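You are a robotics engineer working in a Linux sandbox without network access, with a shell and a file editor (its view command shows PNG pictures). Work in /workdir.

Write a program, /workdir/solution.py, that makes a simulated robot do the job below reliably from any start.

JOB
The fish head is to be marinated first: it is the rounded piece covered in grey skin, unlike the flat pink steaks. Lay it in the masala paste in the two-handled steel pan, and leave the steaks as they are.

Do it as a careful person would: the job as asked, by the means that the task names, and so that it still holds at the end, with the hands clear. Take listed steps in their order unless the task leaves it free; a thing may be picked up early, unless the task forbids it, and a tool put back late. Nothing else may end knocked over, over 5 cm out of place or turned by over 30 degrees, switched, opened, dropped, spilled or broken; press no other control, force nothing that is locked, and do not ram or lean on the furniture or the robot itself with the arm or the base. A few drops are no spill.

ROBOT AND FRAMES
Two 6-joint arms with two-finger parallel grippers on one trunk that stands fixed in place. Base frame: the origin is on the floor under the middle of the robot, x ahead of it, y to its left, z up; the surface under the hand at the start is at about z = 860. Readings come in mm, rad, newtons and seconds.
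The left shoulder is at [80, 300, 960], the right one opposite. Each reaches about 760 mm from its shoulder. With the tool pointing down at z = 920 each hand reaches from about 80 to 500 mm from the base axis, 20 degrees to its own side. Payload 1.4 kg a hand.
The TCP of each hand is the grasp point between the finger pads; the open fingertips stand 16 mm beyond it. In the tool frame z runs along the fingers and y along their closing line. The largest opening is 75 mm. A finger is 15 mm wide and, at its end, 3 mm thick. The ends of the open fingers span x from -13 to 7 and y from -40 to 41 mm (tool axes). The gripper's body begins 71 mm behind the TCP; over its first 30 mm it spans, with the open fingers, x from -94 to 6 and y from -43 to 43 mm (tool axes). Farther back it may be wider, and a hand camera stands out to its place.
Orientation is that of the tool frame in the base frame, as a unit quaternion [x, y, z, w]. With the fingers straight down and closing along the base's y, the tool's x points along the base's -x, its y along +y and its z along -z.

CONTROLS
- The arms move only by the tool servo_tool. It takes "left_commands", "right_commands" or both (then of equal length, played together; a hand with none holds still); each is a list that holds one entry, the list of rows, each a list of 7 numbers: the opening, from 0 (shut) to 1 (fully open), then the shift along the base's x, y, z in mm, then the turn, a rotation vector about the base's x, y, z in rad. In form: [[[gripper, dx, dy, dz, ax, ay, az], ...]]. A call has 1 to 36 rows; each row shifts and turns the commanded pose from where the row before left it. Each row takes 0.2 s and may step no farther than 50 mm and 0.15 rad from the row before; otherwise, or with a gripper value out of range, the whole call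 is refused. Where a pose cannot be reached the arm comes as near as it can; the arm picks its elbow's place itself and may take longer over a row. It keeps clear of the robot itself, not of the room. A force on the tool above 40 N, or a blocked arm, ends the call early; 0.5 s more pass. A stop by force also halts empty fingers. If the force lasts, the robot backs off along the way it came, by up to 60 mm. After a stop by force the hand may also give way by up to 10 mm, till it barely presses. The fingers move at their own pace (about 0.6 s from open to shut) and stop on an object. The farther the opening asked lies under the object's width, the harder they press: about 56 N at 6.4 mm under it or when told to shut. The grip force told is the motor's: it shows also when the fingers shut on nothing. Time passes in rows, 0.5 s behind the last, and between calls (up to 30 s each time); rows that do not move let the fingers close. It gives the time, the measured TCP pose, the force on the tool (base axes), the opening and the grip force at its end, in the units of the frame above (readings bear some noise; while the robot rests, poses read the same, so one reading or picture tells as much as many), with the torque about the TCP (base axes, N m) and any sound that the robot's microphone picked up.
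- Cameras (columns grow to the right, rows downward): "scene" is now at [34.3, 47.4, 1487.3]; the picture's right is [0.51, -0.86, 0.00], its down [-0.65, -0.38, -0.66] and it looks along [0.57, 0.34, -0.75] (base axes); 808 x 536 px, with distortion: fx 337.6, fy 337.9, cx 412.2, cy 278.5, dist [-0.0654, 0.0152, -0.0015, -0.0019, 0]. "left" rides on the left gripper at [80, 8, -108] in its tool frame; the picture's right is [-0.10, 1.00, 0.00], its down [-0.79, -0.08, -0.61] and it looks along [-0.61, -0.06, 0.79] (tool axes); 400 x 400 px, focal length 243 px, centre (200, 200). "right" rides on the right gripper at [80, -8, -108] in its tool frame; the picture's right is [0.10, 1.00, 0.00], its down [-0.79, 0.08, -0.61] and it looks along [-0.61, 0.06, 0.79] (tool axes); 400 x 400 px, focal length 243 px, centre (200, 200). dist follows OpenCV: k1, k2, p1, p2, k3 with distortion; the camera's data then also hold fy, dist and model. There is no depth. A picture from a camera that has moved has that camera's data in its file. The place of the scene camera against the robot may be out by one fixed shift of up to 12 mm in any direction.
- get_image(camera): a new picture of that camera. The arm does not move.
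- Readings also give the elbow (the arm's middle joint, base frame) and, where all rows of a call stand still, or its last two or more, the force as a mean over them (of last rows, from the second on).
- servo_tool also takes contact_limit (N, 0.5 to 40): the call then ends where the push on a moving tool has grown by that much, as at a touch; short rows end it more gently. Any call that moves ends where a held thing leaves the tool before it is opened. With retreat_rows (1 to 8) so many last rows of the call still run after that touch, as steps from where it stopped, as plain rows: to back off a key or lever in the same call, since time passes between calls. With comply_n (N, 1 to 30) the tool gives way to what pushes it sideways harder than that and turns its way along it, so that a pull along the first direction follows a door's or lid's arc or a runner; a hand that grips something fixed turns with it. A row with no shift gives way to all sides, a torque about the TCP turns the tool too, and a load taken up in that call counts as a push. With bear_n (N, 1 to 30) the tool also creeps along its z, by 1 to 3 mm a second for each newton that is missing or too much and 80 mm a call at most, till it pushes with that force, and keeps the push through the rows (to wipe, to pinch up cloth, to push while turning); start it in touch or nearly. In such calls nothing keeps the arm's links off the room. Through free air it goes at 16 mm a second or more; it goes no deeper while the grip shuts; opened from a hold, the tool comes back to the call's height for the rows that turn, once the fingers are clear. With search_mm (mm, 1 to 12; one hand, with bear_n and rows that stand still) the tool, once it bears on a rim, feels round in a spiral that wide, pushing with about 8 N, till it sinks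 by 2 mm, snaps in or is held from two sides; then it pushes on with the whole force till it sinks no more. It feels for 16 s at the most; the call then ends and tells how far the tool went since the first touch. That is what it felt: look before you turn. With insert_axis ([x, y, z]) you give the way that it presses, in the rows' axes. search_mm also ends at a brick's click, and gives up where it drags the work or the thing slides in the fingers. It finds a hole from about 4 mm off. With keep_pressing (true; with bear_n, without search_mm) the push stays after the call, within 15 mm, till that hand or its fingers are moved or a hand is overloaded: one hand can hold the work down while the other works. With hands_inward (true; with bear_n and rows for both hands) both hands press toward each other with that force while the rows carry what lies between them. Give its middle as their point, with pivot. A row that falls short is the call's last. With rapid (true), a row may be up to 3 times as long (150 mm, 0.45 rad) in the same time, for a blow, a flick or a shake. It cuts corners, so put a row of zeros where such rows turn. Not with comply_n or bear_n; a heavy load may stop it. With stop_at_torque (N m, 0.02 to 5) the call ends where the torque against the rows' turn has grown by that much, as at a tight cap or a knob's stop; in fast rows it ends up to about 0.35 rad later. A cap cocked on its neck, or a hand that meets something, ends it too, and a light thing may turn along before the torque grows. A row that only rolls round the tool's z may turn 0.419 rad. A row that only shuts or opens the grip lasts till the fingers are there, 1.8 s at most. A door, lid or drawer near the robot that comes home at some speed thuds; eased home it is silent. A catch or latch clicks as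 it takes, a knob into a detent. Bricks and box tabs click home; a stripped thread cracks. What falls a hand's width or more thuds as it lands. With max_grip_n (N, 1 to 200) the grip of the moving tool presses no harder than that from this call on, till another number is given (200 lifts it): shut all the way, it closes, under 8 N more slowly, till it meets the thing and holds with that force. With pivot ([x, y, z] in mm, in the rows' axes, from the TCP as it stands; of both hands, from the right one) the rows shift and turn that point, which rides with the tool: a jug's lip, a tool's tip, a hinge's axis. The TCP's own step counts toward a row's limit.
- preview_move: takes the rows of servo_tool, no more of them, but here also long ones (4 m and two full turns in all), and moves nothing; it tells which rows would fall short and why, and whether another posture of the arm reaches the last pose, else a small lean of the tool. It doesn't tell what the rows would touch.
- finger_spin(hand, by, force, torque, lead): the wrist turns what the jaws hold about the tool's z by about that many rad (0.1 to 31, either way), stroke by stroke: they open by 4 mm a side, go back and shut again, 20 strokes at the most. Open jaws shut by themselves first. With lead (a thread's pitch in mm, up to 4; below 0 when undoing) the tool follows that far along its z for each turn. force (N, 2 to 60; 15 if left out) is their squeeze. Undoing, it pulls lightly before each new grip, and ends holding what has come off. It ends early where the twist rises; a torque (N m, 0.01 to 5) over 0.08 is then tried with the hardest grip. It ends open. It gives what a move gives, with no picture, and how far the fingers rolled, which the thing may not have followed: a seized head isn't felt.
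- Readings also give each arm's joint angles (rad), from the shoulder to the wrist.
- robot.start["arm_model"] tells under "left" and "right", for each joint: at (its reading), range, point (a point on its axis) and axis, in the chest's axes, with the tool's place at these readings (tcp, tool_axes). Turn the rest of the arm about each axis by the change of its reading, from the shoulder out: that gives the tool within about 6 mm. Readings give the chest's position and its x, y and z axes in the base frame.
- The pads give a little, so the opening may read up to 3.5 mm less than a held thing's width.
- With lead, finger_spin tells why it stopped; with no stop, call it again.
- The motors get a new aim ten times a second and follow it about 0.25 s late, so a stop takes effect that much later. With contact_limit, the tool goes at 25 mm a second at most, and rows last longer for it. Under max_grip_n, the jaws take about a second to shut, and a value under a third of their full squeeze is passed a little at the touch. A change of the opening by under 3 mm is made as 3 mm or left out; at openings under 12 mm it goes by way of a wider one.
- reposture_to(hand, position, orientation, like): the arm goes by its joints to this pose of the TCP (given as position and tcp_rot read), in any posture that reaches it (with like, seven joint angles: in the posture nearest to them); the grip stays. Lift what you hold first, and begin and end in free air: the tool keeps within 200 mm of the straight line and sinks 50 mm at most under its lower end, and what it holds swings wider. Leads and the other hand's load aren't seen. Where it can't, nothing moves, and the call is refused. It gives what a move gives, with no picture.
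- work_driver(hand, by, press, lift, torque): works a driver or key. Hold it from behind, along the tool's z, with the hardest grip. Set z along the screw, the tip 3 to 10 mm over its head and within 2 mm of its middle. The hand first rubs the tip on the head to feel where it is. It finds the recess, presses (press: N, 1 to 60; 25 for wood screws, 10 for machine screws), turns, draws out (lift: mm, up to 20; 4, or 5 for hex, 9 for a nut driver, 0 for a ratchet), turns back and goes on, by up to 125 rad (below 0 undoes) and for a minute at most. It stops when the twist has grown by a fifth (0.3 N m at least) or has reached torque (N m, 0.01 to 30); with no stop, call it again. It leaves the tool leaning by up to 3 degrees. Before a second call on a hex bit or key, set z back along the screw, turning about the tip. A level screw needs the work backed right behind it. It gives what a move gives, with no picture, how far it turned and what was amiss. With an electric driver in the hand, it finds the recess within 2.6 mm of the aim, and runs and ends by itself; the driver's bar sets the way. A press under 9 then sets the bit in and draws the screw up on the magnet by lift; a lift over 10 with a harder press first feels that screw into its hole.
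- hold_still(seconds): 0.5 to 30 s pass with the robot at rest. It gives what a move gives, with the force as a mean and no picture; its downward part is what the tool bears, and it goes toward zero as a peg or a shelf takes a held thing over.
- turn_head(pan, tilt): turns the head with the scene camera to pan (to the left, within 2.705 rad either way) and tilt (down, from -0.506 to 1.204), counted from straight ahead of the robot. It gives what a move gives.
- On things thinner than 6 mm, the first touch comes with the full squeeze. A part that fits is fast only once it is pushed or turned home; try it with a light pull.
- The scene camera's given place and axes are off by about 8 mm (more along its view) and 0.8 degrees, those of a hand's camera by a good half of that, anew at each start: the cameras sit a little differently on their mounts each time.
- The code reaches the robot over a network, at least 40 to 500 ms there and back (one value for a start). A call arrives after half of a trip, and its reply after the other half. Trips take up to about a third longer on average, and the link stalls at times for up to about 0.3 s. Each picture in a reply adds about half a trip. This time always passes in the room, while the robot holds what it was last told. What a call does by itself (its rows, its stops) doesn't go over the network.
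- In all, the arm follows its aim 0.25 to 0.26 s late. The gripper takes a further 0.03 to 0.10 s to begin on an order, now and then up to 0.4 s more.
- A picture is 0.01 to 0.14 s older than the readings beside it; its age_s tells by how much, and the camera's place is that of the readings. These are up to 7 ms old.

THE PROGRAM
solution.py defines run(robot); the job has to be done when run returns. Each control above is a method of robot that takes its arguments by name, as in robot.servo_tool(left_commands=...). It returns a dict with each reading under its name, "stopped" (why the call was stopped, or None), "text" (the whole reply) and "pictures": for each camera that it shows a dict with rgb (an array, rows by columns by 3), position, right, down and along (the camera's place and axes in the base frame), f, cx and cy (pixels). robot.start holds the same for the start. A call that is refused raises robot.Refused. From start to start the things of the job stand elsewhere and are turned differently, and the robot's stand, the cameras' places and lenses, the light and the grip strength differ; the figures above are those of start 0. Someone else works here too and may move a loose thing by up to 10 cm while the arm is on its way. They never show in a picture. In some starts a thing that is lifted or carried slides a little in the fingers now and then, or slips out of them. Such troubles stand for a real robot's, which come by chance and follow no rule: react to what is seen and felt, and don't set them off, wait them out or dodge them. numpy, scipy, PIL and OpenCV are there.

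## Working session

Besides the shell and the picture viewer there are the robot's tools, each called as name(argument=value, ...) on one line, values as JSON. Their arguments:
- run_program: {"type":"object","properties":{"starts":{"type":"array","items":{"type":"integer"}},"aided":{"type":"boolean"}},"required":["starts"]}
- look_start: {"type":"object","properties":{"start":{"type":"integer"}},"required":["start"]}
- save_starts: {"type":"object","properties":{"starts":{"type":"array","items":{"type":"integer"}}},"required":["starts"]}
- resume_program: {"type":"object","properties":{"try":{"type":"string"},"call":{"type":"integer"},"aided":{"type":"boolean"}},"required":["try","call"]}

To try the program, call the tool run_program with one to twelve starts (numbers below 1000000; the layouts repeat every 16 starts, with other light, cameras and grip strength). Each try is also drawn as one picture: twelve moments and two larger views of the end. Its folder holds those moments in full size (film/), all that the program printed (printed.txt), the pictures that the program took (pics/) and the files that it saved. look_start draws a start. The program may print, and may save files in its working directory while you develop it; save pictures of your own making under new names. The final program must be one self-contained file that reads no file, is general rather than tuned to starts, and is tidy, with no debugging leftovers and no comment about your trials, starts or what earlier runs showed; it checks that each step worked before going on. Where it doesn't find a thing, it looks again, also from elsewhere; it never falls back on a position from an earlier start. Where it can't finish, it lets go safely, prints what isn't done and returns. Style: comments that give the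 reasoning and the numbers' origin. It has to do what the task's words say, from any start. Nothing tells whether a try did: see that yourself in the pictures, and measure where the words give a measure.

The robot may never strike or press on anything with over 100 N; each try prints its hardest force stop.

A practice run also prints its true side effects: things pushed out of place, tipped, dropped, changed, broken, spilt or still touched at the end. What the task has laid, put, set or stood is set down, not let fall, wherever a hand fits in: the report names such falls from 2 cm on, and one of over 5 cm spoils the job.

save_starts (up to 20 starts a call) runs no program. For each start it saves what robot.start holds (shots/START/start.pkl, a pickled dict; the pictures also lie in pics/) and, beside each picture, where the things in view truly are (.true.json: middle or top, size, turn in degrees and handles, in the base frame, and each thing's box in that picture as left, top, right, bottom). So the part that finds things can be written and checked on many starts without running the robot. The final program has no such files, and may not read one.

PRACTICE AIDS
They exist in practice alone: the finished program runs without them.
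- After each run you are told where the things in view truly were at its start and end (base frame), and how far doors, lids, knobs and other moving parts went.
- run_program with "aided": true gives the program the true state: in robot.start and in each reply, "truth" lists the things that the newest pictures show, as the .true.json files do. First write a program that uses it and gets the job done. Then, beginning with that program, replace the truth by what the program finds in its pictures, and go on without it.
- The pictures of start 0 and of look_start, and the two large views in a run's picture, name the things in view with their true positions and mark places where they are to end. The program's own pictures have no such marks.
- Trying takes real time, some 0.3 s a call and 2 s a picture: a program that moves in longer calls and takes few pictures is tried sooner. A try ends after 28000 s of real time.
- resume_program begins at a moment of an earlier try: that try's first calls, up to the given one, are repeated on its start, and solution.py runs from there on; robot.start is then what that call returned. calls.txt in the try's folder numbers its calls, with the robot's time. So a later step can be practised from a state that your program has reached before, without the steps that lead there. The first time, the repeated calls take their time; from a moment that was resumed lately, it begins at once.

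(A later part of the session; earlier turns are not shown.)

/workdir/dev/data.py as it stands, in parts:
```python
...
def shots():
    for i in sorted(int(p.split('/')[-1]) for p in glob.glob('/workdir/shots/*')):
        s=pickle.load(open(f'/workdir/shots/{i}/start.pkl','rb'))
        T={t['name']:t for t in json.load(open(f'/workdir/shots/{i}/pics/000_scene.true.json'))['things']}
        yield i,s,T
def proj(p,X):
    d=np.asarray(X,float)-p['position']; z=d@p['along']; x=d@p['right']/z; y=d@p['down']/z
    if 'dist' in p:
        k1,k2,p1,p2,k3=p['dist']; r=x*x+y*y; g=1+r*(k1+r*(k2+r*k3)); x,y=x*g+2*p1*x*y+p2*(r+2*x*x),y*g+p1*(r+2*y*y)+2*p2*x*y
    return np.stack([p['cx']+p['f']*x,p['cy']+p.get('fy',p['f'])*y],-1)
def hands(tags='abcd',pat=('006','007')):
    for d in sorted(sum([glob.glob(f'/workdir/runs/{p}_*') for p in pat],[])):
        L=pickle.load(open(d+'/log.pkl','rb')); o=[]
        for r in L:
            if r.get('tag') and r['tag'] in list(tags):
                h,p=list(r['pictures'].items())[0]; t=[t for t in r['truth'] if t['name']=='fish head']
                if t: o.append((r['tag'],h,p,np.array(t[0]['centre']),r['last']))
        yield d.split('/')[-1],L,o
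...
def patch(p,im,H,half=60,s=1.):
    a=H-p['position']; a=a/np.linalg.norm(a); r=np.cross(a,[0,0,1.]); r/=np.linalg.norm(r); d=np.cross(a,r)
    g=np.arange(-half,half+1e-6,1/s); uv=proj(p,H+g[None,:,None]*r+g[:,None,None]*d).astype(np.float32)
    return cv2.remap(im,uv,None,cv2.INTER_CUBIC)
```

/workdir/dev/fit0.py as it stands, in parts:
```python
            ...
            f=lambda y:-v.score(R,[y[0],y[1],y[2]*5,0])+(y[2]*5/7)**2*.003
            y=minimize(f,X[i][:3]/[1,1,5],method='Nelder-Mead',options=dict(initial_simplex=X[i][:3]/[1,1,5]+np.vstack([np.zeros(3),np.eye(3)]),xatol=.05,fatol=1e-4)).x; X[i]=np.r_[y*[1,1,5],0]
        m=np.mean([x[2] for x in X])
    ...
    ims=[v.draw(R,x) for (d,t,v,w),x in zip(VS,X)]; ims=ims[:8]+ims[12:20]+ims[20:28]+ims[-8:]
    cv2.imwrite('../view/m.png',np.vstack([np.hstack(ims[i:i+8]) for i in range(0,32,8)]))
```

View /workdir/view/m.png

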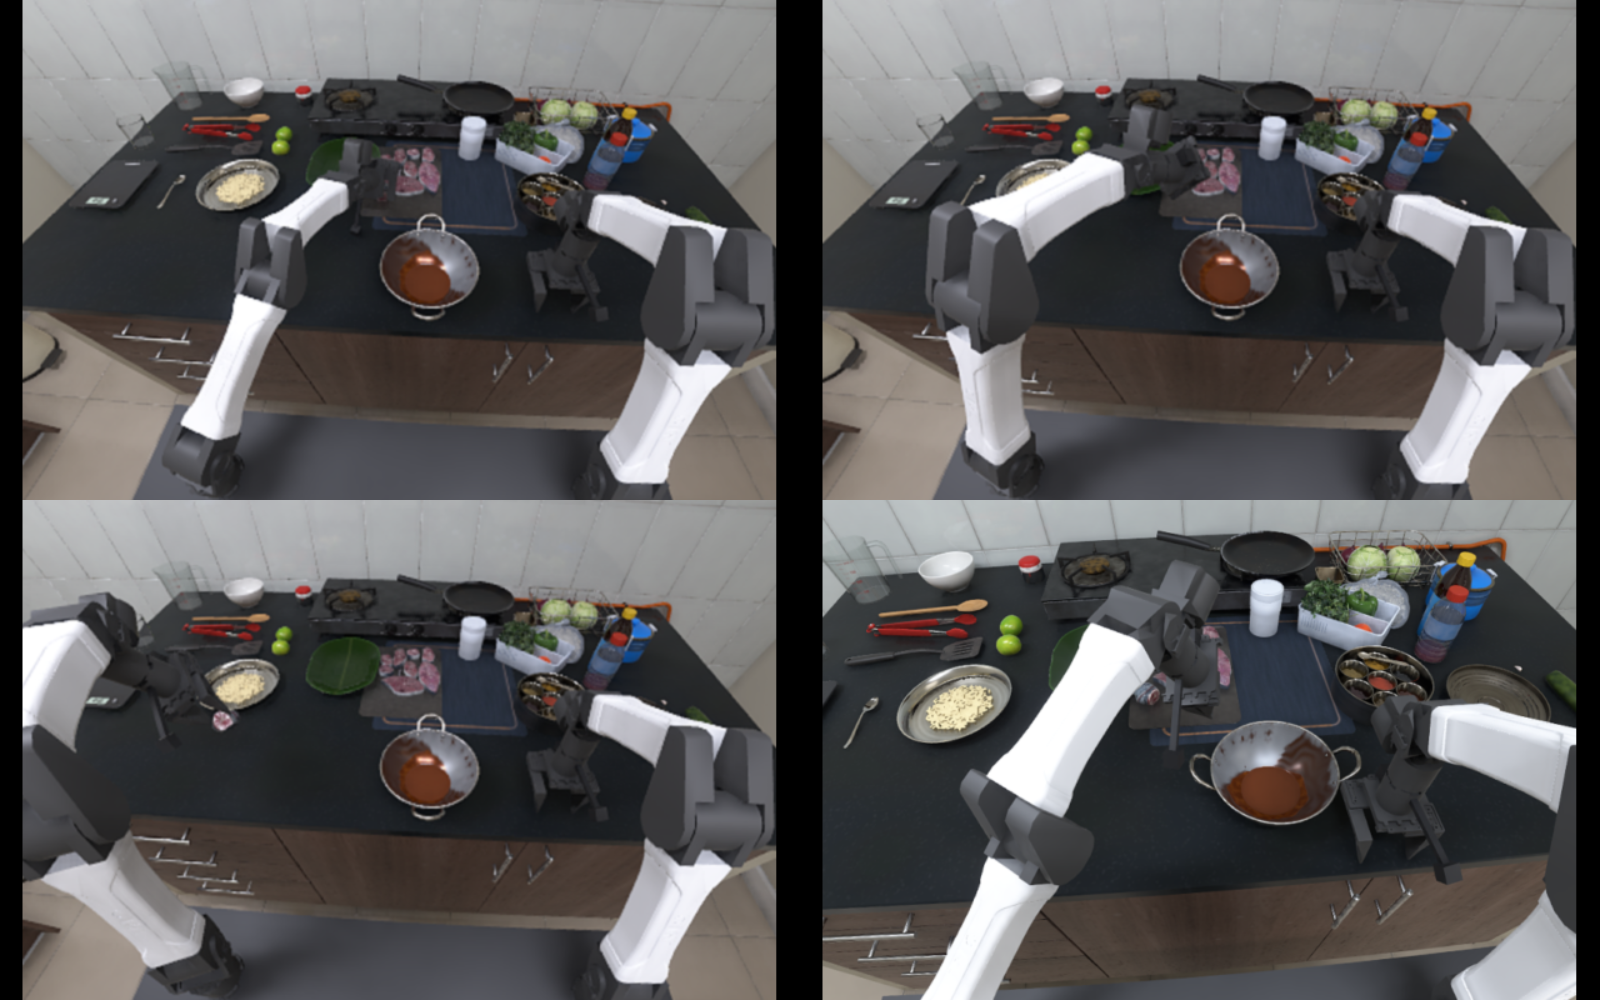

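```bash
cd /workdir; for s in 18 20 29; do grep cmd runs/007_start$s/log.txt | head -12 | cut -c1-135; echo; done; sed -n 1,12p runs/007_start20/calls.txt | cut -c1-200; python - <<'E'
import pickle
L=pickle.load(open('runs/007_start20/log.pkl','rb'))
print(L[5]['text'] if 'tag' not in L[5] else L[6]['text'])
E
```

```text
cmd [396. 303. 987.] at [393.8 303.9 981.7] [0.  0.9 0.1] camz 1091.0   F [-5.3, -0.5, -3.7] gap 75.0 0.0 elb 1.292 fk 0.2
cmd [ 548.  115. 1037.] at [ 546.1  117.1 1037.7] [-0.2  0.6  0.3] camz 1070.0   F [-8.8, 3.8, -6.0] gap 75.0 0.0 elb 1.007 fk 0.9
cmd [613.  90. 987.] at [612.8  92.1 993.3] [-0.3 -0.4 -0.1] camz 1000.0   F [-7.4, 2.6, -1.7] gap 75.0 0.1 elb 1.112 fk 0.6
cmd [660.  73. 942.] at [657.5  75.2 944.9] [0.  0.3 0.1] camz 942.0   F [-11.5, 4.6, -1.4] gap 75.0 0.1 elb 1.042 fk 1.1
cmd [700.  58. 912.] at [700.1  58.8 918. ] [-0.2 -0.2  0.1] camz 914.0   F [-9.5, 3.4, -1.0] gap 75.0 0.0 elb 0.578 fk 0.3
cmd [700.  58. 890.] at [700.9  59.4 899.2] [-0.4 -0.6  0.1] camz 894.0   F [-8.9, 3.8, 0.5] gap 75.0 0.0 elb 0.688 fk 0.4
cmd [698.  57. 883.] at [700.3  58.1 892.1] [-0.4 -0.7  0.2] camz 888.0   F [-3.4, 1.5, 1.0] gap 75.0 0.1 elb 0.695 fk 1.1
cmd [698.  56. 881.] at [699.7  58.2 888.1] [-0.3 -0.7  0.2] camz 885.0   F [-6.2, 1.5, -0.3] gap 75.0 0.0 elb 0.693 fk 0.3
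cmd [698.  56. 882.] at [699.6  58.1 888.3] [-0.2 -0.6  0.3] camz 885.0   F [-2.3, 1.4, 0.3] gap 75.0 0.1 elb 0.695 fk 1.0
cmd [698.  56. 882.] at [698.4  57.2 886.6] [-0.1 -0.2  0.1] camz 884.0   F [-6.6, 2.6, -0.3] gap 37.9 3.6 elb 0.689 fk 0.5
cmd [684.  61. 922.] at [683.8  62.3 909.9] [0.4 1.2 0.1] camz 911.0   F [8.7, -3.5, -0.2] gap 37.9 3.2 elb 0.757 fk 0.5
cmd [ 628.   83. 1012.] at [ 628.2   83.5 1001.6] [0.2 1.  0.1] camz 1002.0   F [9.7, -4.0, 1.6] gap 37.9 3.6 elb 1.037 fk 0.2

cmd [397. 299. 986.] at [396.8 300.9 978.7] [-0.1  0.7  0.2] camz 1088.0   F [-4.8, -1.4, -2.9] gap 75.0 0.0 elb 1.295 fk 0.6
cmd [ 593.  151. 1037.] at [ 590.4  153.3 1038.7] [-0.1  0.5  0.3] camz 1071.0   F [-13.2, 4.0, -6.9] gap 75.0 0.0 elb 0.677 fk 0.2
cmd [661. 132. 987.] at [659.6 133.2 990.8] [-0.2 -0.1  0.3] camz 999.0   F [-13.2, 4.4, -3.7] gap 75.0 0.0 elb 0.792 fk 0.5
cmd [709. 118. 942.] at [704.7 119.7 941.8] [0.1 0.6 0.4] camz 940.0   F [-17.8, 5.6, -2.6] gap 75.0 0.0 elb 0.661 fk 0.8
cmd [744. 109. 912.] at [744.5 108.  926.2] [-0.3 -1.1  0.3] camz 908.0   F [-4.0, 1.6, 1.7] gap 75.0 0.1 elb 0.305 fk 0.7
cmd [744. 109. 890.] at [742.7 109.1 885.7] [0.2 0.7 0.3] camz 872.0   F [1.0, 0.1, 0.0] gap 75.0 0.1 elb 0.487 fk 0.3
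cmd [744. 109. 893.] at [743.  107.7 886.5] [0.1 1.1 0.1] camz 872.0   F [-4.1, 1.6, -0.6] gap 75.0 0.0 elb 0.496 fk 0.5
cmd [745. 109. 896.] at [743.8 109.8 888.6] [0.2 0.8 0.2] camz 873.0   F [9.9, -2.1, -0.4] gap 75.0 0.1 elb 0.536 fk 0.4
cmd [744. 109. 897.] at [743.9 109.  892.1] [0.1 0.8 0.1] camz 877.0   F [-3.1, 0.8, -1.3] gap 75.0 0.1 elb 0.506 fk 0.4
cmd [744. 109. 897.] at [743.8 108.7 891.6] [0.  0.4 0.2] camz 875.0   F [4.5, -0.5, 0.5] gap 35.6 3.8 elb 0.539 fk 0.8
cmd [730. 113. 937.] at [729.6 112.9 921.9] [0.2 1.3 0.3] camz 908.0   F [12.6, -3.4, -0.2] gap 35.6 3.1 elb 0.66 fk 0.8
cmd [ 672.  129. 1027.] at [ 672.8  129.5 1016.5] [0.2 0.9 0.3] camz 1001.0   F [11.4, -3.2, 1.2] gap 35.6 4.1 elb 0.984 fk 0.3

cmd [397. 301. 986.] at [396.2 300.8 981. ] [-0.   0.9 -0.1] camz 1090.0   F [-5.2, 0.5, -3.8] gap 74.9 0.1 elb 1.285 fk 0.3
cmd [ 593.  151. 1037.] at [ 590.6  152.2 1040.1] [-0.2  0.4  0.1] camz 1072.0   F [-11.4, 4.1, -5.5] gap 74.9 0.0 elb 0.661 fk 0.4
cmd [661. 132. 987.] at [659.4 132.5 994.6] [-0.3  0.   0.2] camz 1003.0   F [-9.3, 2.6, -1.9] gap 74.9 0.0 elb 0.77 fk 0.7
cmd [709. 118. 942.] at [705.6 119.5 941.2] [0.3 1.  0.2] camz 940.0   F [-5.9, 2.1, 0.3] gap 74.9 0.2 elb 0.62 fk 0.8
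cmd [744. 109. 912.] at [744.3 107.5 924. ] [-0.3 -1.   0. ] camz 906.0   F [2.2, 0.3, 0.0] gap 74.9 0.1 elb 0.304 fk 0.3
cmd [744. 109. 890.] at [743.9 109.1 886.3] [-0.   0.2  0.1] camz 871.0   F [8.7, -2.5, -1.4] gap 74.9 0.0 elb 0.513 fk 0.6
cmd [743. 109. 893.] at [743.7 109.1 886. ] [-0.   0.4  0.1] camz 871.0   F [5.2, -1.1, -0.8] gap 74.9 0.0 elb 0.51 fk 0.4
cmd [743. 108. 896.] at [743.6 108.9 889.9] [-0.   0.8  0.2] camz 876.0   F [-9.4, 1.8, 0.3] gap 74.9 0.0 elb 0.473 fk 0.1
cmd [743. 108. 896.] at [744.5 108.5 892. ] [-0.  -0.1 -0. ] camz 876.0   F [-0.5, 0.0, -0.1] gap 32.4 4.5 elb 0.511 fk 0.7
cmd [729. 112. 936.] at [728.2 113.3 921.3] [0.4 1.1 0. ] camz 908.0   F [10.7, -2.8, -0.6] gap 32.4 4.1 elb 0.654 fk 0.2
cmd [ 671.  128. 1026.] at [ 672.9  128.5 1014.5] [ 0.3  1.1 -0. ] camz 1001.0   F [11.4, -2.5, 2.0] gap 32.4 3.8 elb 0.96 fk 0.4
cmd [ 484.  261. 1055.] at [ 484.9  258.5 1049. ] [ 0.4  1.1 -0.5] camz 1021.0   F [5.5, -1.5, 1.2] gap 32.4 3.6 elb 2.098 fk 0.6

1 1.4 s turn_head
2 1.5 s get_image
3 2.7 s servo_tool
4 4.9 s servo_tool
5 5.0 s get_image
6 6.1 s servo_tool
7 6.2 s get_image
8 7.2 s servo_tool
9 7.3 s get_image
10 8.7 s servo_tool
11 8.7 s get_image
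12 10.2 s servo_tool
t: 6.1
left_position: [659.6, 133.2, 990.8]
left_tcp_rot: [0.12, 0.898, -0.058, 0.42]
left_ft_force: [-13.2, 4.4, -3.7]
left_torque: [-0.02, -0.04, 0.01]
left_finger_gap: 75.0
left_grip_force: 0.0
left_joint angles: [0.271, 0.845, 0.0, 0.792, 0.628, 1.571, 0.003]
left_elbow: [270.0, 242.1, 1134.9]
right_position: [398.5, -301.5, 885.3]
right_tcp_rot: [0.0, 1.0, 0.001, 0.003]
right_ft_force: [-1.1, 0.1, -0.2]
right_torque: [0.01, 0.02, -0.01]
right_finger_gap: 75.0
right_grip_force: 0.0
right_joint angles: [-0.005, 0.466, 0.0, 1.627, 1.042, 1.569, -0.003]
right_elbow: [198.2, -301.0, 1196.0]
left joints allow a turn about the tool's z of: [2.094, -2.094]
chest position: [0.1, 0.1, 959.9]
chest axes: [[1.0, 0.0, 0.0], [0.0, 1.0, 0.0], [0.0, 0.0, 1.0]]
head pan, tilt: [0.066, 0.902]
```

```bash
cd /workdir/dev; cat > v1.py <<'E'
from data import *
def cls(im):
    im=np.maximum(im,0)+.02; l=np.log(im); u=l[...,0]-l[...,1]; v=l[...,2]-l[...,1]; L=im.mean(2)
    r=lambda x,a,b:np.clip((x-a)/(b-a),0,1)
    flesh=r(u,.08,.2)*r(v,-.25,-.1)*r(L,.2,.35)
    skin=r(u,.14,.04)*r(u,-.3,-.2)*r(v,-.06,.02)*r(L,.33,.5)
    return np.stack([skin,skin*0,flesh],-1)
def wb(rgb):
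    im=rgb.astype(np.float32); L=im.mean(2); ok=im.max(2)<250
    return im/im[ok&(L>np.percentile(L[ok],85))].mean(0)
o=[]
for i,s,T in shots():
    if i in (0,1,3,4,5,7,103,110,121,133) and 'fish head' in T:
        p=s['pictures']['scene']; o.append(patch(p,wb(p['rgb']),np.array(T['fish head']['centre']),60,1.5))
for d,L,v in hands('abcd'):
    if d[-2:] in('17','18','20','39','t0'):
        for t,h,p,H,last in v:
            if t in 'ac': o.append(patch(p,wb(p['rgb']),H+[0,0,8],60,1.5))
rows=[]
for k in (0,10):
    rows+=[np.hstack([x[...,::-1] for x in o[k:k+10]])*220,np.hstack([cls(x) for x in o[k:k+10]])*255]
cv2.imwrite('../view/m.png',np.clip(np.vstack(rows),0,255).astype(np.uint8))
E
python v1.py
```

```text
(no output)
```

View /workdir/view/m.png

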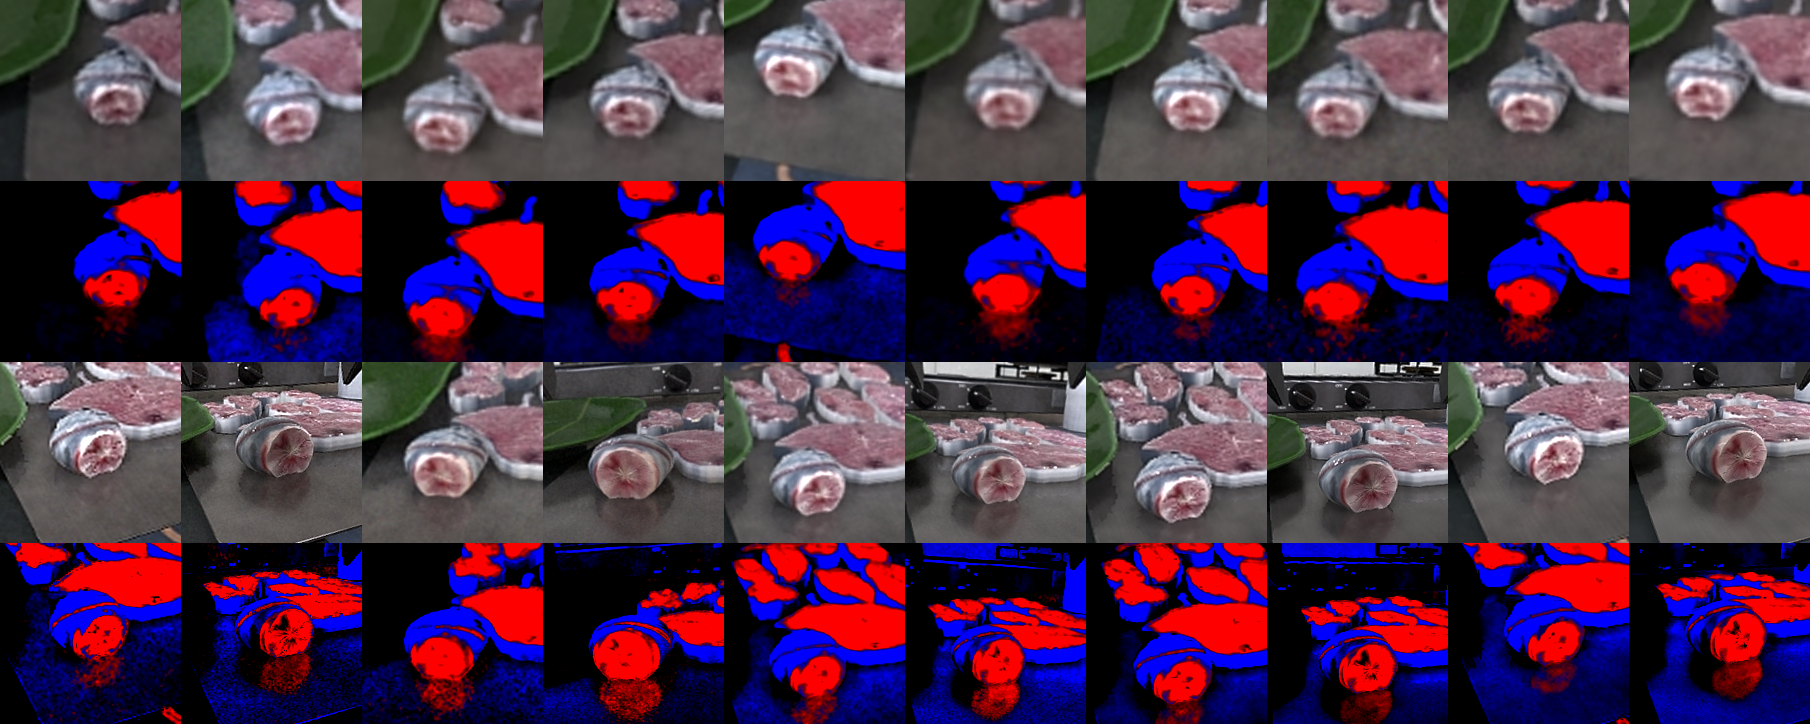

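```bash
cd /workdir/dev; cat > v2.py <<'E'
from data import *
from scipy.spatial.transform import Rotation as Rot
o=[]
for d,L,v in hands('abcd'):
    if d[-2:] in('17','18','20'):
        ims=[]
        for t,h,p,H,last in v:
            if t in 'ac':
                P=np.array(last[h+'_position']); R=Rot.from_quat(last[h+'_tcp_rot']).as_matrix()
                im=cv2.resize((255*(p['rgb'][...,::-1]/255.)**.6).astype(np.uint8),None,fx=3,fy=3,interpolation=cv2.INTER_CUBIC)
                for s in(1,-1):
                    for X in ([7,40.5*s,16],[7,37.5*s,16],[-13,37.5*s,16],[-13,37.5*s,0],[7,37.5*s,0]):
                        q=proj(p,P+R@X); cv2.circle(im,tuple(((q+.5)*3-.5).round().astype(int)),2,(0,0,255),-1)
                ims.append(im[::-1,::-1][330:750,200:1000])
        o.append(np.hstack(ims)); print(d,h,p['f'],R.T@(p['position']-P),p['along'])
cv2.imwrite('../view/m.png',np.vstack(o))
E
python v2.py
```

```text
007_start17 right 243.1 [ 74.00105782  -8.37387723 -55.37853033] [0.9563 0.2869 0.0553]
007_start18 left 243.1 [ 72.71653021   7.29858869 -54.80006238] [ 0.9111 -0.4077  0.0603]
007_start20 left 243.1 [ 80.95896098   6.83011246 -54.2428447 ] [ 0.9356 -0.3189  0.152 ]
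```

View /workdir/view/m.png

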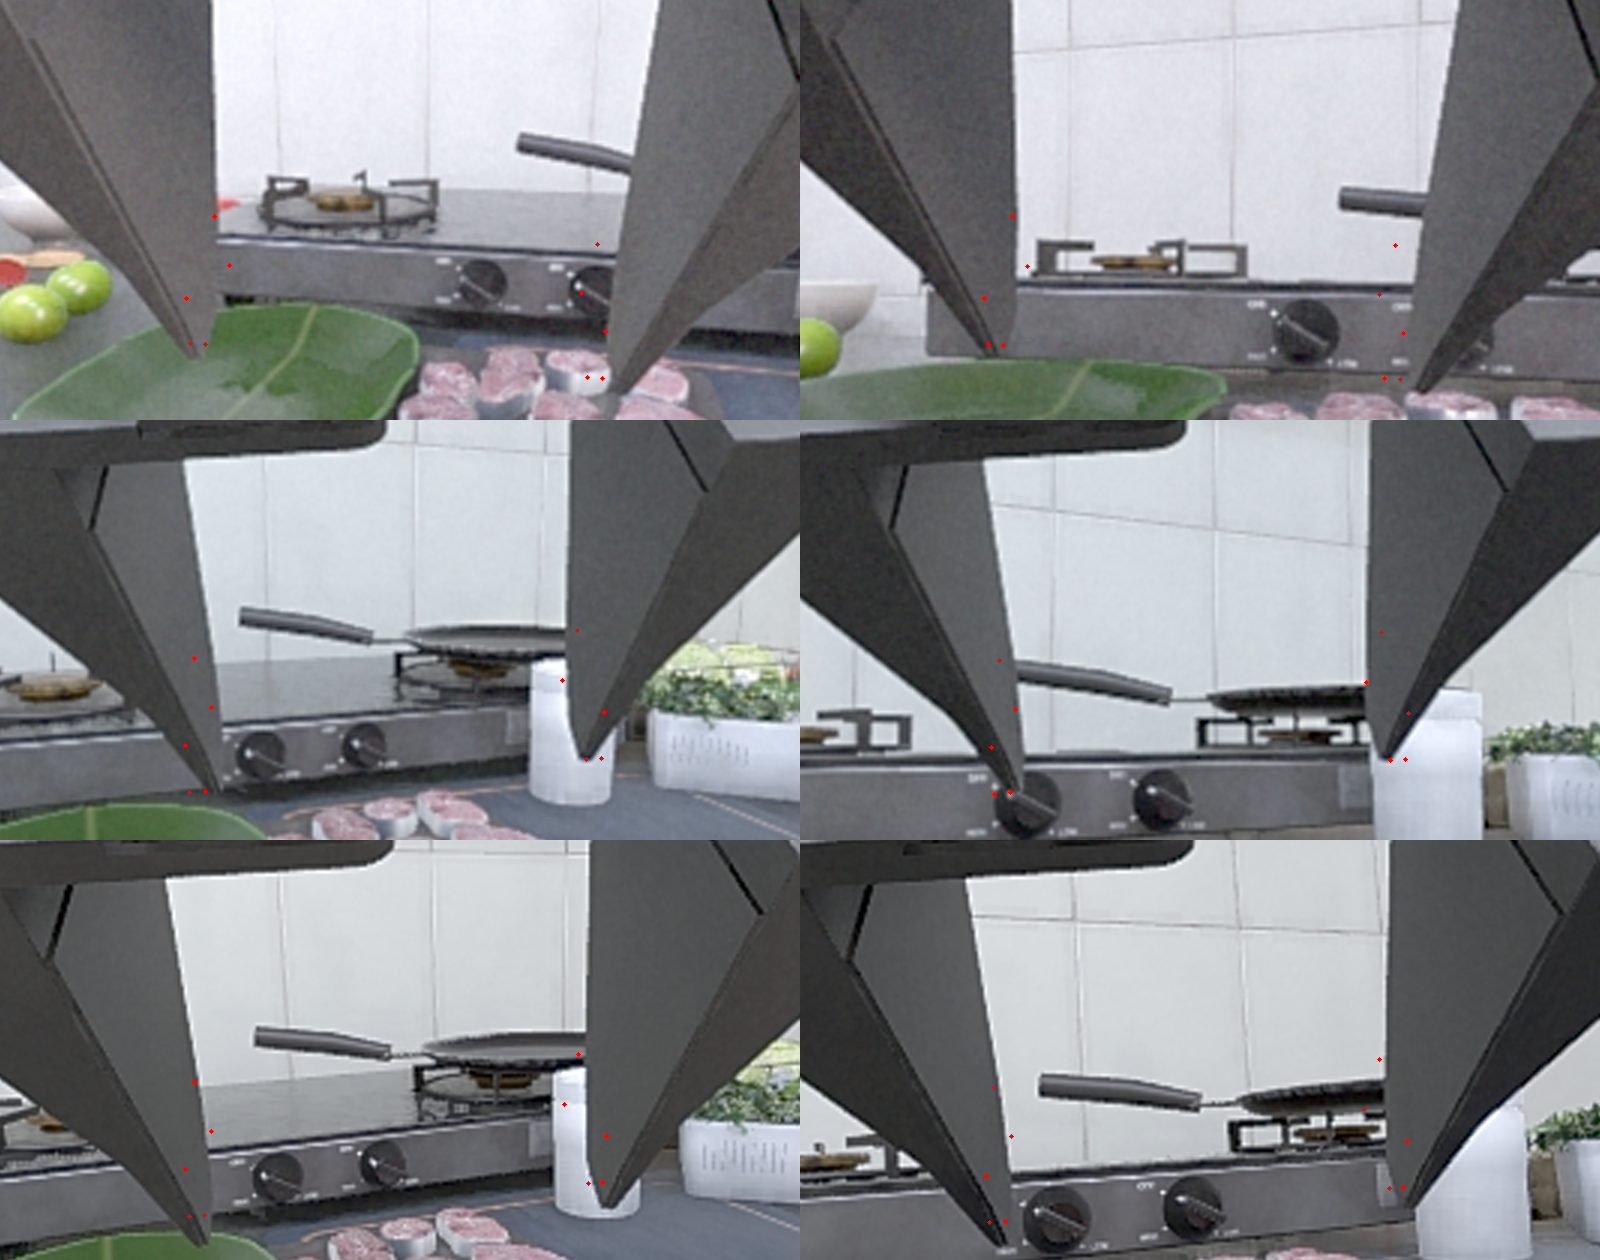

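```bash
cd /workdir/dev; cat > see.py <<'E'
import cv2
import numpy as np
from scipy.ndimage import map_coordinates
from scipy.optimize import minimize
from scipy.spatial import ConvexHull, cKDTree
from scipy.spatial.transform import Rotation

UP = np.array([0.0, 0.0, 1.0])
COUNTER_Z = 860.0
HEAD_Z = COUNTER_Z + 17
HEAD_SECTIONS = np.array([[-22, 0.5, 0, 18.5, 17, 0.0], [-1, 2, 1, 26, 17.5, 0.3],
                          [14, 3.5, 1, 17.5, 13.5, 0.3], [34, 7.5, -4, 2, 2, 0.0]])
HEAD_BELLY = 14.0
RIM_RADIUS, RIM_HEIGHT = 103.5, 73.0
PASTE_RADIUS, PASTE_HEIGHT = 50.0, 4.0


def turn(rotvec):
    return Rotation.from_rotvec(rotvec).as_matrix()


def unit(v):
    return v / np.linalg.norm(v, axis=-1, keepdims=True)


def ramp(x, zero, one):
    return np.clip((x - zero) / (one - zero), 0, 1)


def circle(radius, height, n):
    a = np.linspace(0, 2 * np.pi, n, endpoint=False)
    return np.stack([radius * np.cos(a), radius * np.sin(a), np.full(n, height)], -1)


def grid(half, step):
    g = np.arange(-int(half / step), int(half / step) + 1) * step
    return np.stack(np.meshgrid(g, g), -1).reshape(-1, 2)


def resample(line, n):
    """n evenly spaced points on a line of pixels, and the line's normals there."""
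    length = np.r_[0, np.cumsum(np.linalg.norm(np.diff(line, axis=0), axis=1))]
    at = np.linspace(0, length[-1], n + 1)
    ends = np.stack([np.interp(at, length, c) for c in line.T], -1)
    return (ends[1:] + ends[:-1]) / 2, unit(np.diff(ends, axis=0))[:, ::-1] * [1, -1]


def maximise(score, start, steps):
    """The best score near start and where it is; steps give each variable's scale."""
    start, n = np.asarray(start, float), len(start)
    best = minimize(lambda x: -score(start + x * steps), np.zeros(n), method="Nelder-Mead",
                    options=dict(initial_simplex=np.vstack([np.zeros(n), np.eye(n)]), xatol=0.05, fatol=1e-4))
    return -best.fun, start + best.x * steps


class View:
    def __init__(self, picture, white=None):
        self.position = np.array(picture["position"], float)
        self.axes = np.array([picture["right"], picture["down"], picture["along"]], float)
        self.focal = np.array([picture["f"], picture.get("fy", picture["f"])])
        self.centre = np.array([picture["cx"], picture["cy"]])
        self.dist = np.array(picture.get("dist", np.zeros(5)), float)
        rgb = picture["rgb"].astype(np.float32)
        if white is None:
            usable = rgb[rgb.max(2) < 250]
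            white = usable[usable.mean(1) >= np.percentile(usable.mean(1), 85)].mean(0)
        self.white = white
        self.size = np.array(rgb.shape[1::-1])
        image = cv2.GaussianBlur(rgb / white, (0, 0), 0.8)
        log = np.log(image + 0.02)
        red, blue, light = log[..., 0] - log[..., 1], log[..., 2] - log[..., 1], image.mean(2)
        self.flesh = ramp(red, 0.08, 0.2) * ramp(blue, -0.25, -0.1) * ramp(light, 0.15, 0.3)
        self.skin = ramp(red, 0.12, 0.03) * ramp(red, -0.3, -0.2) * ramp(blue, -0.05, 0.03) * ramp(light, 0.25, 0.5)
        self.paste = ramp(red, 0.35, 0.55) * ramp(blue, -0.15, -0.35)
        self.green = ramp(red, -0.1, -0.2) * ramp(blue, -0.1, -0.25)
        self.light = np.log(light + 0.06)
        gy, gx = np.gradient(np.dstack([self.light, 1.5 * ramp(red, -.5, .5), 1.5 * ramp(blue, -.5, .5)]), axis=(0, 1))
        self.slope = gx[..., 0], gy[..., 0]
        self.tensor = (gx * gx).sum(2), (gx * gy).sum(2), (gy * gy).sum(2)

    def project(self, points):
        local = (points - self.position) @ self.axes.T
        xy = local[..., :2] / np.maximum(local[..., 2:], 1)
        x, y = np.moveaxis(np.clip(xy, -3, 3), -1, 0)
        k1, k2, p1, p2, k3 = self.dist
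        r = x * x + y * y
        g = 1 + r * (k1 + r * (k2 + r * k3))
        bent = np.stack([x * g + 2 * p1 * x * y + p2 * (r + 2 * x * x), y * g + p1 * (r + 2 * y * y) + 2 * p2 * x * y], -1)
        return bent * self.focal + self.centre

    def ray(self, pixels):
        xy = ((pixels - self.centre) / self.focal).reshape(-1, 1, 2)
        xy = cv2.undistortPoints(xy, np.eye(3), self.dist).reshape(pixels.shape)
        return unit(xy @ self.axes[:2] + self.axes[2])

    def shows(self, points, margin=0):
        pixels = self.project(points)
        return np.all((pixels >= margin) & (pixels < self.size - margin), -1)

    @staticmethod
    def sample(layer, pixels):
        return map_coordinates(layer, [pixels[..., 1], pixels[..., 0]], order=1)

    def edge(self, pixels, normals):
        """How well each pixel lies on an edge with that normal: 1 sharp, 0 flat or mottled."""
        xx, xy, yy = (self.sample(layer, pixels) for layer in self.tensor)
        nx, ny = normals[..., 0], normals[..., 1]
        across = np.maximum(xx * nx * nx + 2 * xy * nx * ny + yy * ny * ny, 0)
        along = np.maximum(xx + yy - across, 0)
        return (np.sqrt(across) - np.sqrt(along)) / (np.sqrt(xx + yy) + 0.08)

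    def dark_edge(self, pixels, normals):
        """Like edge, but only where it gets darker along the normal."""
        gx, gy = (self.sample(layer, pixels) for layer in self.slope)
        return -(gx * normals[..., 0] + gy * normals[..., 1]) / (np.hypot(gx, gy) + 0.1)


def head_shape():
    x, y, z, width, height, skew = HEAD_SECTIONS.T[..., None]
    c, s = circle(1, 0, 16).T[:2]
    rings = np.stack([x - skew * width * c, y + width * c, np.maximum(z + height * s, -HEAD_BELLY)], -1)
    hull = ConvexHull(rings.reshape(-1, 3))
    corners, normals = hull.points[hull.simplices], hull.equations[:, :3]
    areas = np.linalg.norm(np.cross(corners[:, 1] - corners[:, 0], corners[:, 2] - corners[:, 0]), axis=1) / 2
    skin = normals[:, 0] > -0.99
    return rings, corners.mean(1)[skin], (normals * areas[:, None])[skin]


HEAD_RINGS, SKIN_POINTS, SKIN_AREAS = head_shape()
CUT_POINTS = np.vstack([HEAD_RINGS[0, ::2] * [1, 0.35, 0.35], HEAD_RINGS[0, 1::2] * [1, 0.7, 0.7]])
CUT_AREA = np.pi * HEAD_SECTIONS[0, 3] * HEAD_SECTIONS[0, 4]


def head_score(view, centre, heading, shifts=np.zeros((1, 2)), parts=False):
    spin = turn(UP * heading)
    sight = unit(view.position - centre) @ spin
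    middle, rings, skin, cut = (view.project(centre + p @ spin.T) for p in (np.zeros(3), HEAD_RINGS, SKIN_POINTS, CUT_POINTS))
    shifts = shifts[:, None]
    hull = cv2.convexHull(rings.reshape(-1, 2).astype(np.float32))[:, 0]
    outline, normals = resample(np.vstack([hull, hull[:1]]), 48)
    edges = view.edge(outline + shifts, normals).mean(1)
    cut_rim, normals = resample(np.vstack([rings[0], rings[0, :1]]), 24)
    share = 0.35 * ramp(-sight[0], 0.1, 0.5)
    edges = (1 - share) * edges + share * view.edge(cut_rim + shifts, normals).mean(1)
    seen = SKIN_AREAS @ sight
    skin, seen = skin[seen > 0] + shifts, seen[seen > 0]
    grey = (view.sample(view.skin, skin) - view.sample(view.flesh, skin)) @ seen / seen.sum()
    pink = view.sample(view.flesh, cut + shifts).mean(1)
    around = view.sample(view.skin, middle + 1.2 * (outline - middle) + shifts).mean(1)
    share = max(-sight[0], 0) * CUT_AREA / (max(-sight[0], 0) * CUT_AREA + seen.sum())
    if parts: return edges, grey, pink, around, share
    return edges + 0.5 * ((1 - share) * (grey - around) + share * pink)


def find_head(view, places, reach, headings):
    found = []
    for place in places:
        distance = np.linalg.norm(place - view.position)
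        shifts = grid(reach, 2.5) * view.focal / ((place - view.position) @ view.axes[2])
        scores = np.array([head_score(view, place, heading, shifts) for heading in headings])
        i, j = np.unravel_index(scores.argmax(), scores.shape)
        found.append((scores[i, j], view.position + distance * view.ray(view.project(place) + shifts[j]), headings[i]))
    return sorted(found, key=lambda f: -f[0])


def refine_head(view, centre, heading, slack):
    sight = unit(centre - view.position)
    side = unit(np.cross(sight, UP))
    axes = np.array([side, np.cross(sight, side), sight])
    score, x = maximise(lambda x: head_score(view, centre + x[:3] @ axes, heading + x[3])[0] - 0.01 * (x[2] / slack) ** 2,
                        np.zeros(4), [1.5, 1.5, slack / 2, 0.15])
    return score, centre + x[:3] @ axes, heading + x[3]
E
cat > t1.py <<'E'
from data import *
from see import *
import time
np.set_printoptions(suppress=True,linewidth=160,precision=2)
HD=np.arange(12)*np.pi/6
res=[]
for i,s,T in shots():
    if 'fish head' not in T or i%2: continue
    v=View(s['pictures']['scene']); H=np.array(T['fish head']['centre']); t=time.time()
    pl=np.array([[x,y,HEAD_Z] for x in range(300,860,40) for y in range(-600,601,40)],float); pl=pl[v.shows(pl)]
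    around=np.c_[grid(25,5),np.zeros(121)]
    pl=pl[v.sample(v.skin,v.project(pl[:,None]+around)).mean(1)>.15]
    f=find_head(v,pl,20,HD); out=[]
    for c in f:
        if all(np.linalg.norm(c[1]-o[1])>30 for o in out): out.append(c)
        if len(out)==4: break
    out=sorted([refine_head(v,c[1],c[2],10) for c in out],key=lambda c:-c[0])
    print(i,len(pl),round(time.time()-t,1),*[f'| {c[0]:.2f} {(c[1]-H).round()} {np.degrees(c[2]):.0f}' for c in out[:3]],np.array([np.ravel(x)[0] for x in head_score(v,*out[0][1:],parts=True)]))
E
python t1.py
```

```text
Still running in the background as job /tmp/bash_jobs.1000/81faeb50344a (pid 2417).
```

```bash
sleep 45; cat /tmp/bash_jobs.1000/81faeb50344a/stdout /tmp/bash_jobs.1000/81faeb50344a/stderr; top -bn1 | head -12
```

```text
top - 09:51:16 up  1:08,  0 users,  load average: 1.14, 0.99, 0.60
Tasks: 82 total, 2 running, 80 sleep, 0 d-sleep, 0 stopped, 0 zombie
%Cpu(s): 51.2 us,  2.3 sy,  0.0 ni, 44.2 id,  0.0 wa,  0.0 hi,  0.0 si,  2.3 st 
MiB Mem :   3984.7 total,   3561.6 free,    401.6 used,    240.1 buff/cache     
MiB Swap:      0.0 total,      0.0 free,      0.0 used.   3583.1 avail Mem 

  PID USER      PR  NI    VIRT    RES    SHR S  %CPU  %MEM     TIME+ COMMAND
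 2421 agent     20   0  575528 178220  53160 R  97.5   4.4  10:41.71 python3.13
  436 root      20   0   22440  16804   5616 S   4.9   0.4   0:42.32 python3.13
    1 root      10 -10   61888  10992   9068 S   0.0   0.3   0:19.99 process_a+
    2 root      20   0       0      0      0 S   0.0   0.0   0:00.01 kthreadd
    3 root      20   0       0      0      0 S   0.0   0.0   0:00.00 pool_work+
```

```bash
cat /tmp/bash_jobs.1000/81faeb50344a/stdout /tmp/bash_jobs.1000/81faeb50344a/stderr
```

```text
0 89 14.9 | 0.84 [ -5. -17.  11.] -0 | 0.50 [-413.  473.    4.] 307 | 0.49 [-14. 377. -13.] 148 [0.43 0.86 0.98 0.12 0.4 ]
2 135 21.9 | 0.88 [2. 4. 9.] -2 | 0.52 [ -85. -670.   16.] 173 | 0.52 [-93. 516.   5.] 151 [0.45 0.88 0.99 0.07 0.39]
4 126 21.4 | 0.88 [-15.  -1.   7.] -2 | 0.84 [  6.   1. -11.] -2 | 0.57 [-170.  451.    3.] 161 [0.45 0.88 0.98 0.1  0.41]
6 115 19.0 | 0.84 [ -7. -17.  12.] -2 | 0.59 [-178. -282.   -7.] 255 | 0.59 [-197. -276.   16.] 260 [0.43 0.79 0.99 0.05 0.39]
8 114 19.1 | 0.86 [-12.   7.   3.] -1 | 0.62 [-149. -124.   13.] 274 | 0.54 [-235.   -2.    9.] 151 [0.45 0.86 0.99 0.13 0.38]
10 83 10.6 | 0.85 [-11.  -7.   9.] -3 | 0.55 [-134. -254.   -1.] 261 | 0.52 [-226. -120.   11.] 143 [0.43 0.9  0.99 0.14 0.38]
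12 193 26.9 | 0.89 [-35.   2.  18.] -3 | 0.86 [-15.   4.  -0.] -3 | 0.52 [-127. -591.   11.] 175 [0.46 0.97 0.94 0.15 0.39]
14 129 20.8 | 0.79 [-3.  4.  9.] -0 | 0.47 [-218.  329.  -18.] 119 | 0.46 [-235.  311.    9.] 119 [0.42 0.83 0.98 0.23 0.39]
100 137 25.7 | 0.85 [19. -2.  6.] -4 | 0.80 [ 44.   4. -16.] -3 | 0.57 [-291. -204.    9.] 273 [0.45 0.84 0.99 0.16 0.41]
102 189 41.3 | 0.84 [-11.   4.   8.] -3 | 0.78 [ 11.   7. -13.] -1 | 0.60 [-196. -254.    9.] 262 [0.44 0.95 0.98 0.23 0.39]
104 124 26.9 | 0.88 [-11.   9.   0.] -1 | 0.59 [-132. -119.   -5.] 272 | 0.54 [ 116. -625.   11.] 236 [0.44 0.89 0.99 0.08 0.38]
106 142 27.3 | 0.87 [-10.  -9.  11.] -5 | 0.57 [-207. -125.   -0.] 154 | 0.53 [-130. -264.    1.] 22 [0.45 0.93 0.97 0.15 0.39]
108 92 19.9 | 0.88 [ -6. -12.  10.] -1 | 0.54 [-124. -607.   -4.] 173 | 0.48 [-419. -625.    7.] 239 [0.45 0.88 0.97 0.08 0.39]
110 152 31.7 | 0.85 [-12.   9.   4.] -4 | 0.80 [  9.  12. -14.] -1 | 0.53 [-149. -609.    9.] 172 [0.43 0.89 0.98 0.12 0.39]
112 132 27.7 | 0.85 [-1. 19. 19.] -0 | 0.46 [ -43. -504.   13.] 178 | 0.46 [ -15. -526.  -17.] 184 [0.43 0.9  0.95 0.1  0.4 ]
114 110 24.0 | 0.89 [ 0. 11. 14.] -2 | 0.53 [ -94. -674.   12.] 177 | 0.49 [-65. 478.  -6.] 153 [0.46 0.87 0.99 0.1  0.39]
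116 204 42.9 | 0.88 [-16.   8.  12.] -3 | 0.82 [ 6. 13. -8.] -1 | 0.49 [-175. -667.    4.] 64 [0.47 0.93 0.98 0.19 0.41]
118 141 29.1 | 0.90 [-36.  -0.  13.] -1 | 0.88 [-16.   2.  -5.] -1 | 0.61 [-204. -257.   -4.] 261 [0.46 0.9  0.98 0.09 0.39]
120 241 51.6 | 0.83 [-10.  -3.  12.] -5 | 0.75 [12. -1. -6.] -5 | 0.53 [-216.  -10.   -5.] 271 [0.47 0.99 0.94 0.37 0.4 ]
122 133 29.1 | 0.88 [-5. -1. 12.] 0 | 0.84 [ 19.   2. -10.] -0 | 0.57 [-203. -115.   -3.] 144 [0.45 0.91 0.98 0.1  0.4 ]
124 186 40.1 | 0.84 [-9. 14.  8.] 1 | 0.79 [ 12.  16. -11.] 2 | 0.50 [-420.  453.  -16.] 237 [0.45 0.97 0.95 0.29 0.4 ]
126 227 43.2 | 0.90 [-41.   5.  11.] -3 | 0.50 [ 126. -652.   15.] 242 | 0.47 [-251.  310.   -3.] 119 [0.47 0.96 0.95 0.15 0.39]
128 152 30.8 | 0.84 [-6. -1. 14.] -1 | 0.77 [16.  2. -7.] 0 | 0.47 [ -13. -581.   -2.] 200 [0.42 0.95 0.96 0.19 0.41]
130 110 20.9 | 0.88 [ -8. -18.   8.] -2 | 0.50 [-340. -487.  -14.] 21 | 0.49 [-356. -470.   14.] 23 [0.45 0.85 0.98 0.07 0.39]
132 106 20.5 | 0.90 [-20.  -4.   5.] -1 | 0.86 [  4.  -1. -16.] -2 | 0.48 [-175. -143.   -1.] 87 [0.47 0.88 0.99 0.08 0.4 ]
134 109 21.4 | 0.89 [-10.   7.   3.] -2 | 0.64 [-200. -251.    4.] 260 | 0.52 [-259. -112.  -11.] 139 [0.47 0.85 0.99 0.09 0.38]
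136 134 26.6 | 0.85 [-2.  2. 14.] -3 | 0.57 [-121. -129.    6.] 274 | 0.50 [-212.   -2.    1.] 272 [0.44 0.91 0.98 0.16 0.39]
138 191 37.3 | 0.83 [-8.  1. 13.] -1 | 0.77 [14.  4. -8.] 2 | 0.53 [-208. -122.   -4.] 153 [0.43 0.96 0.96 0.26 0.41]
```

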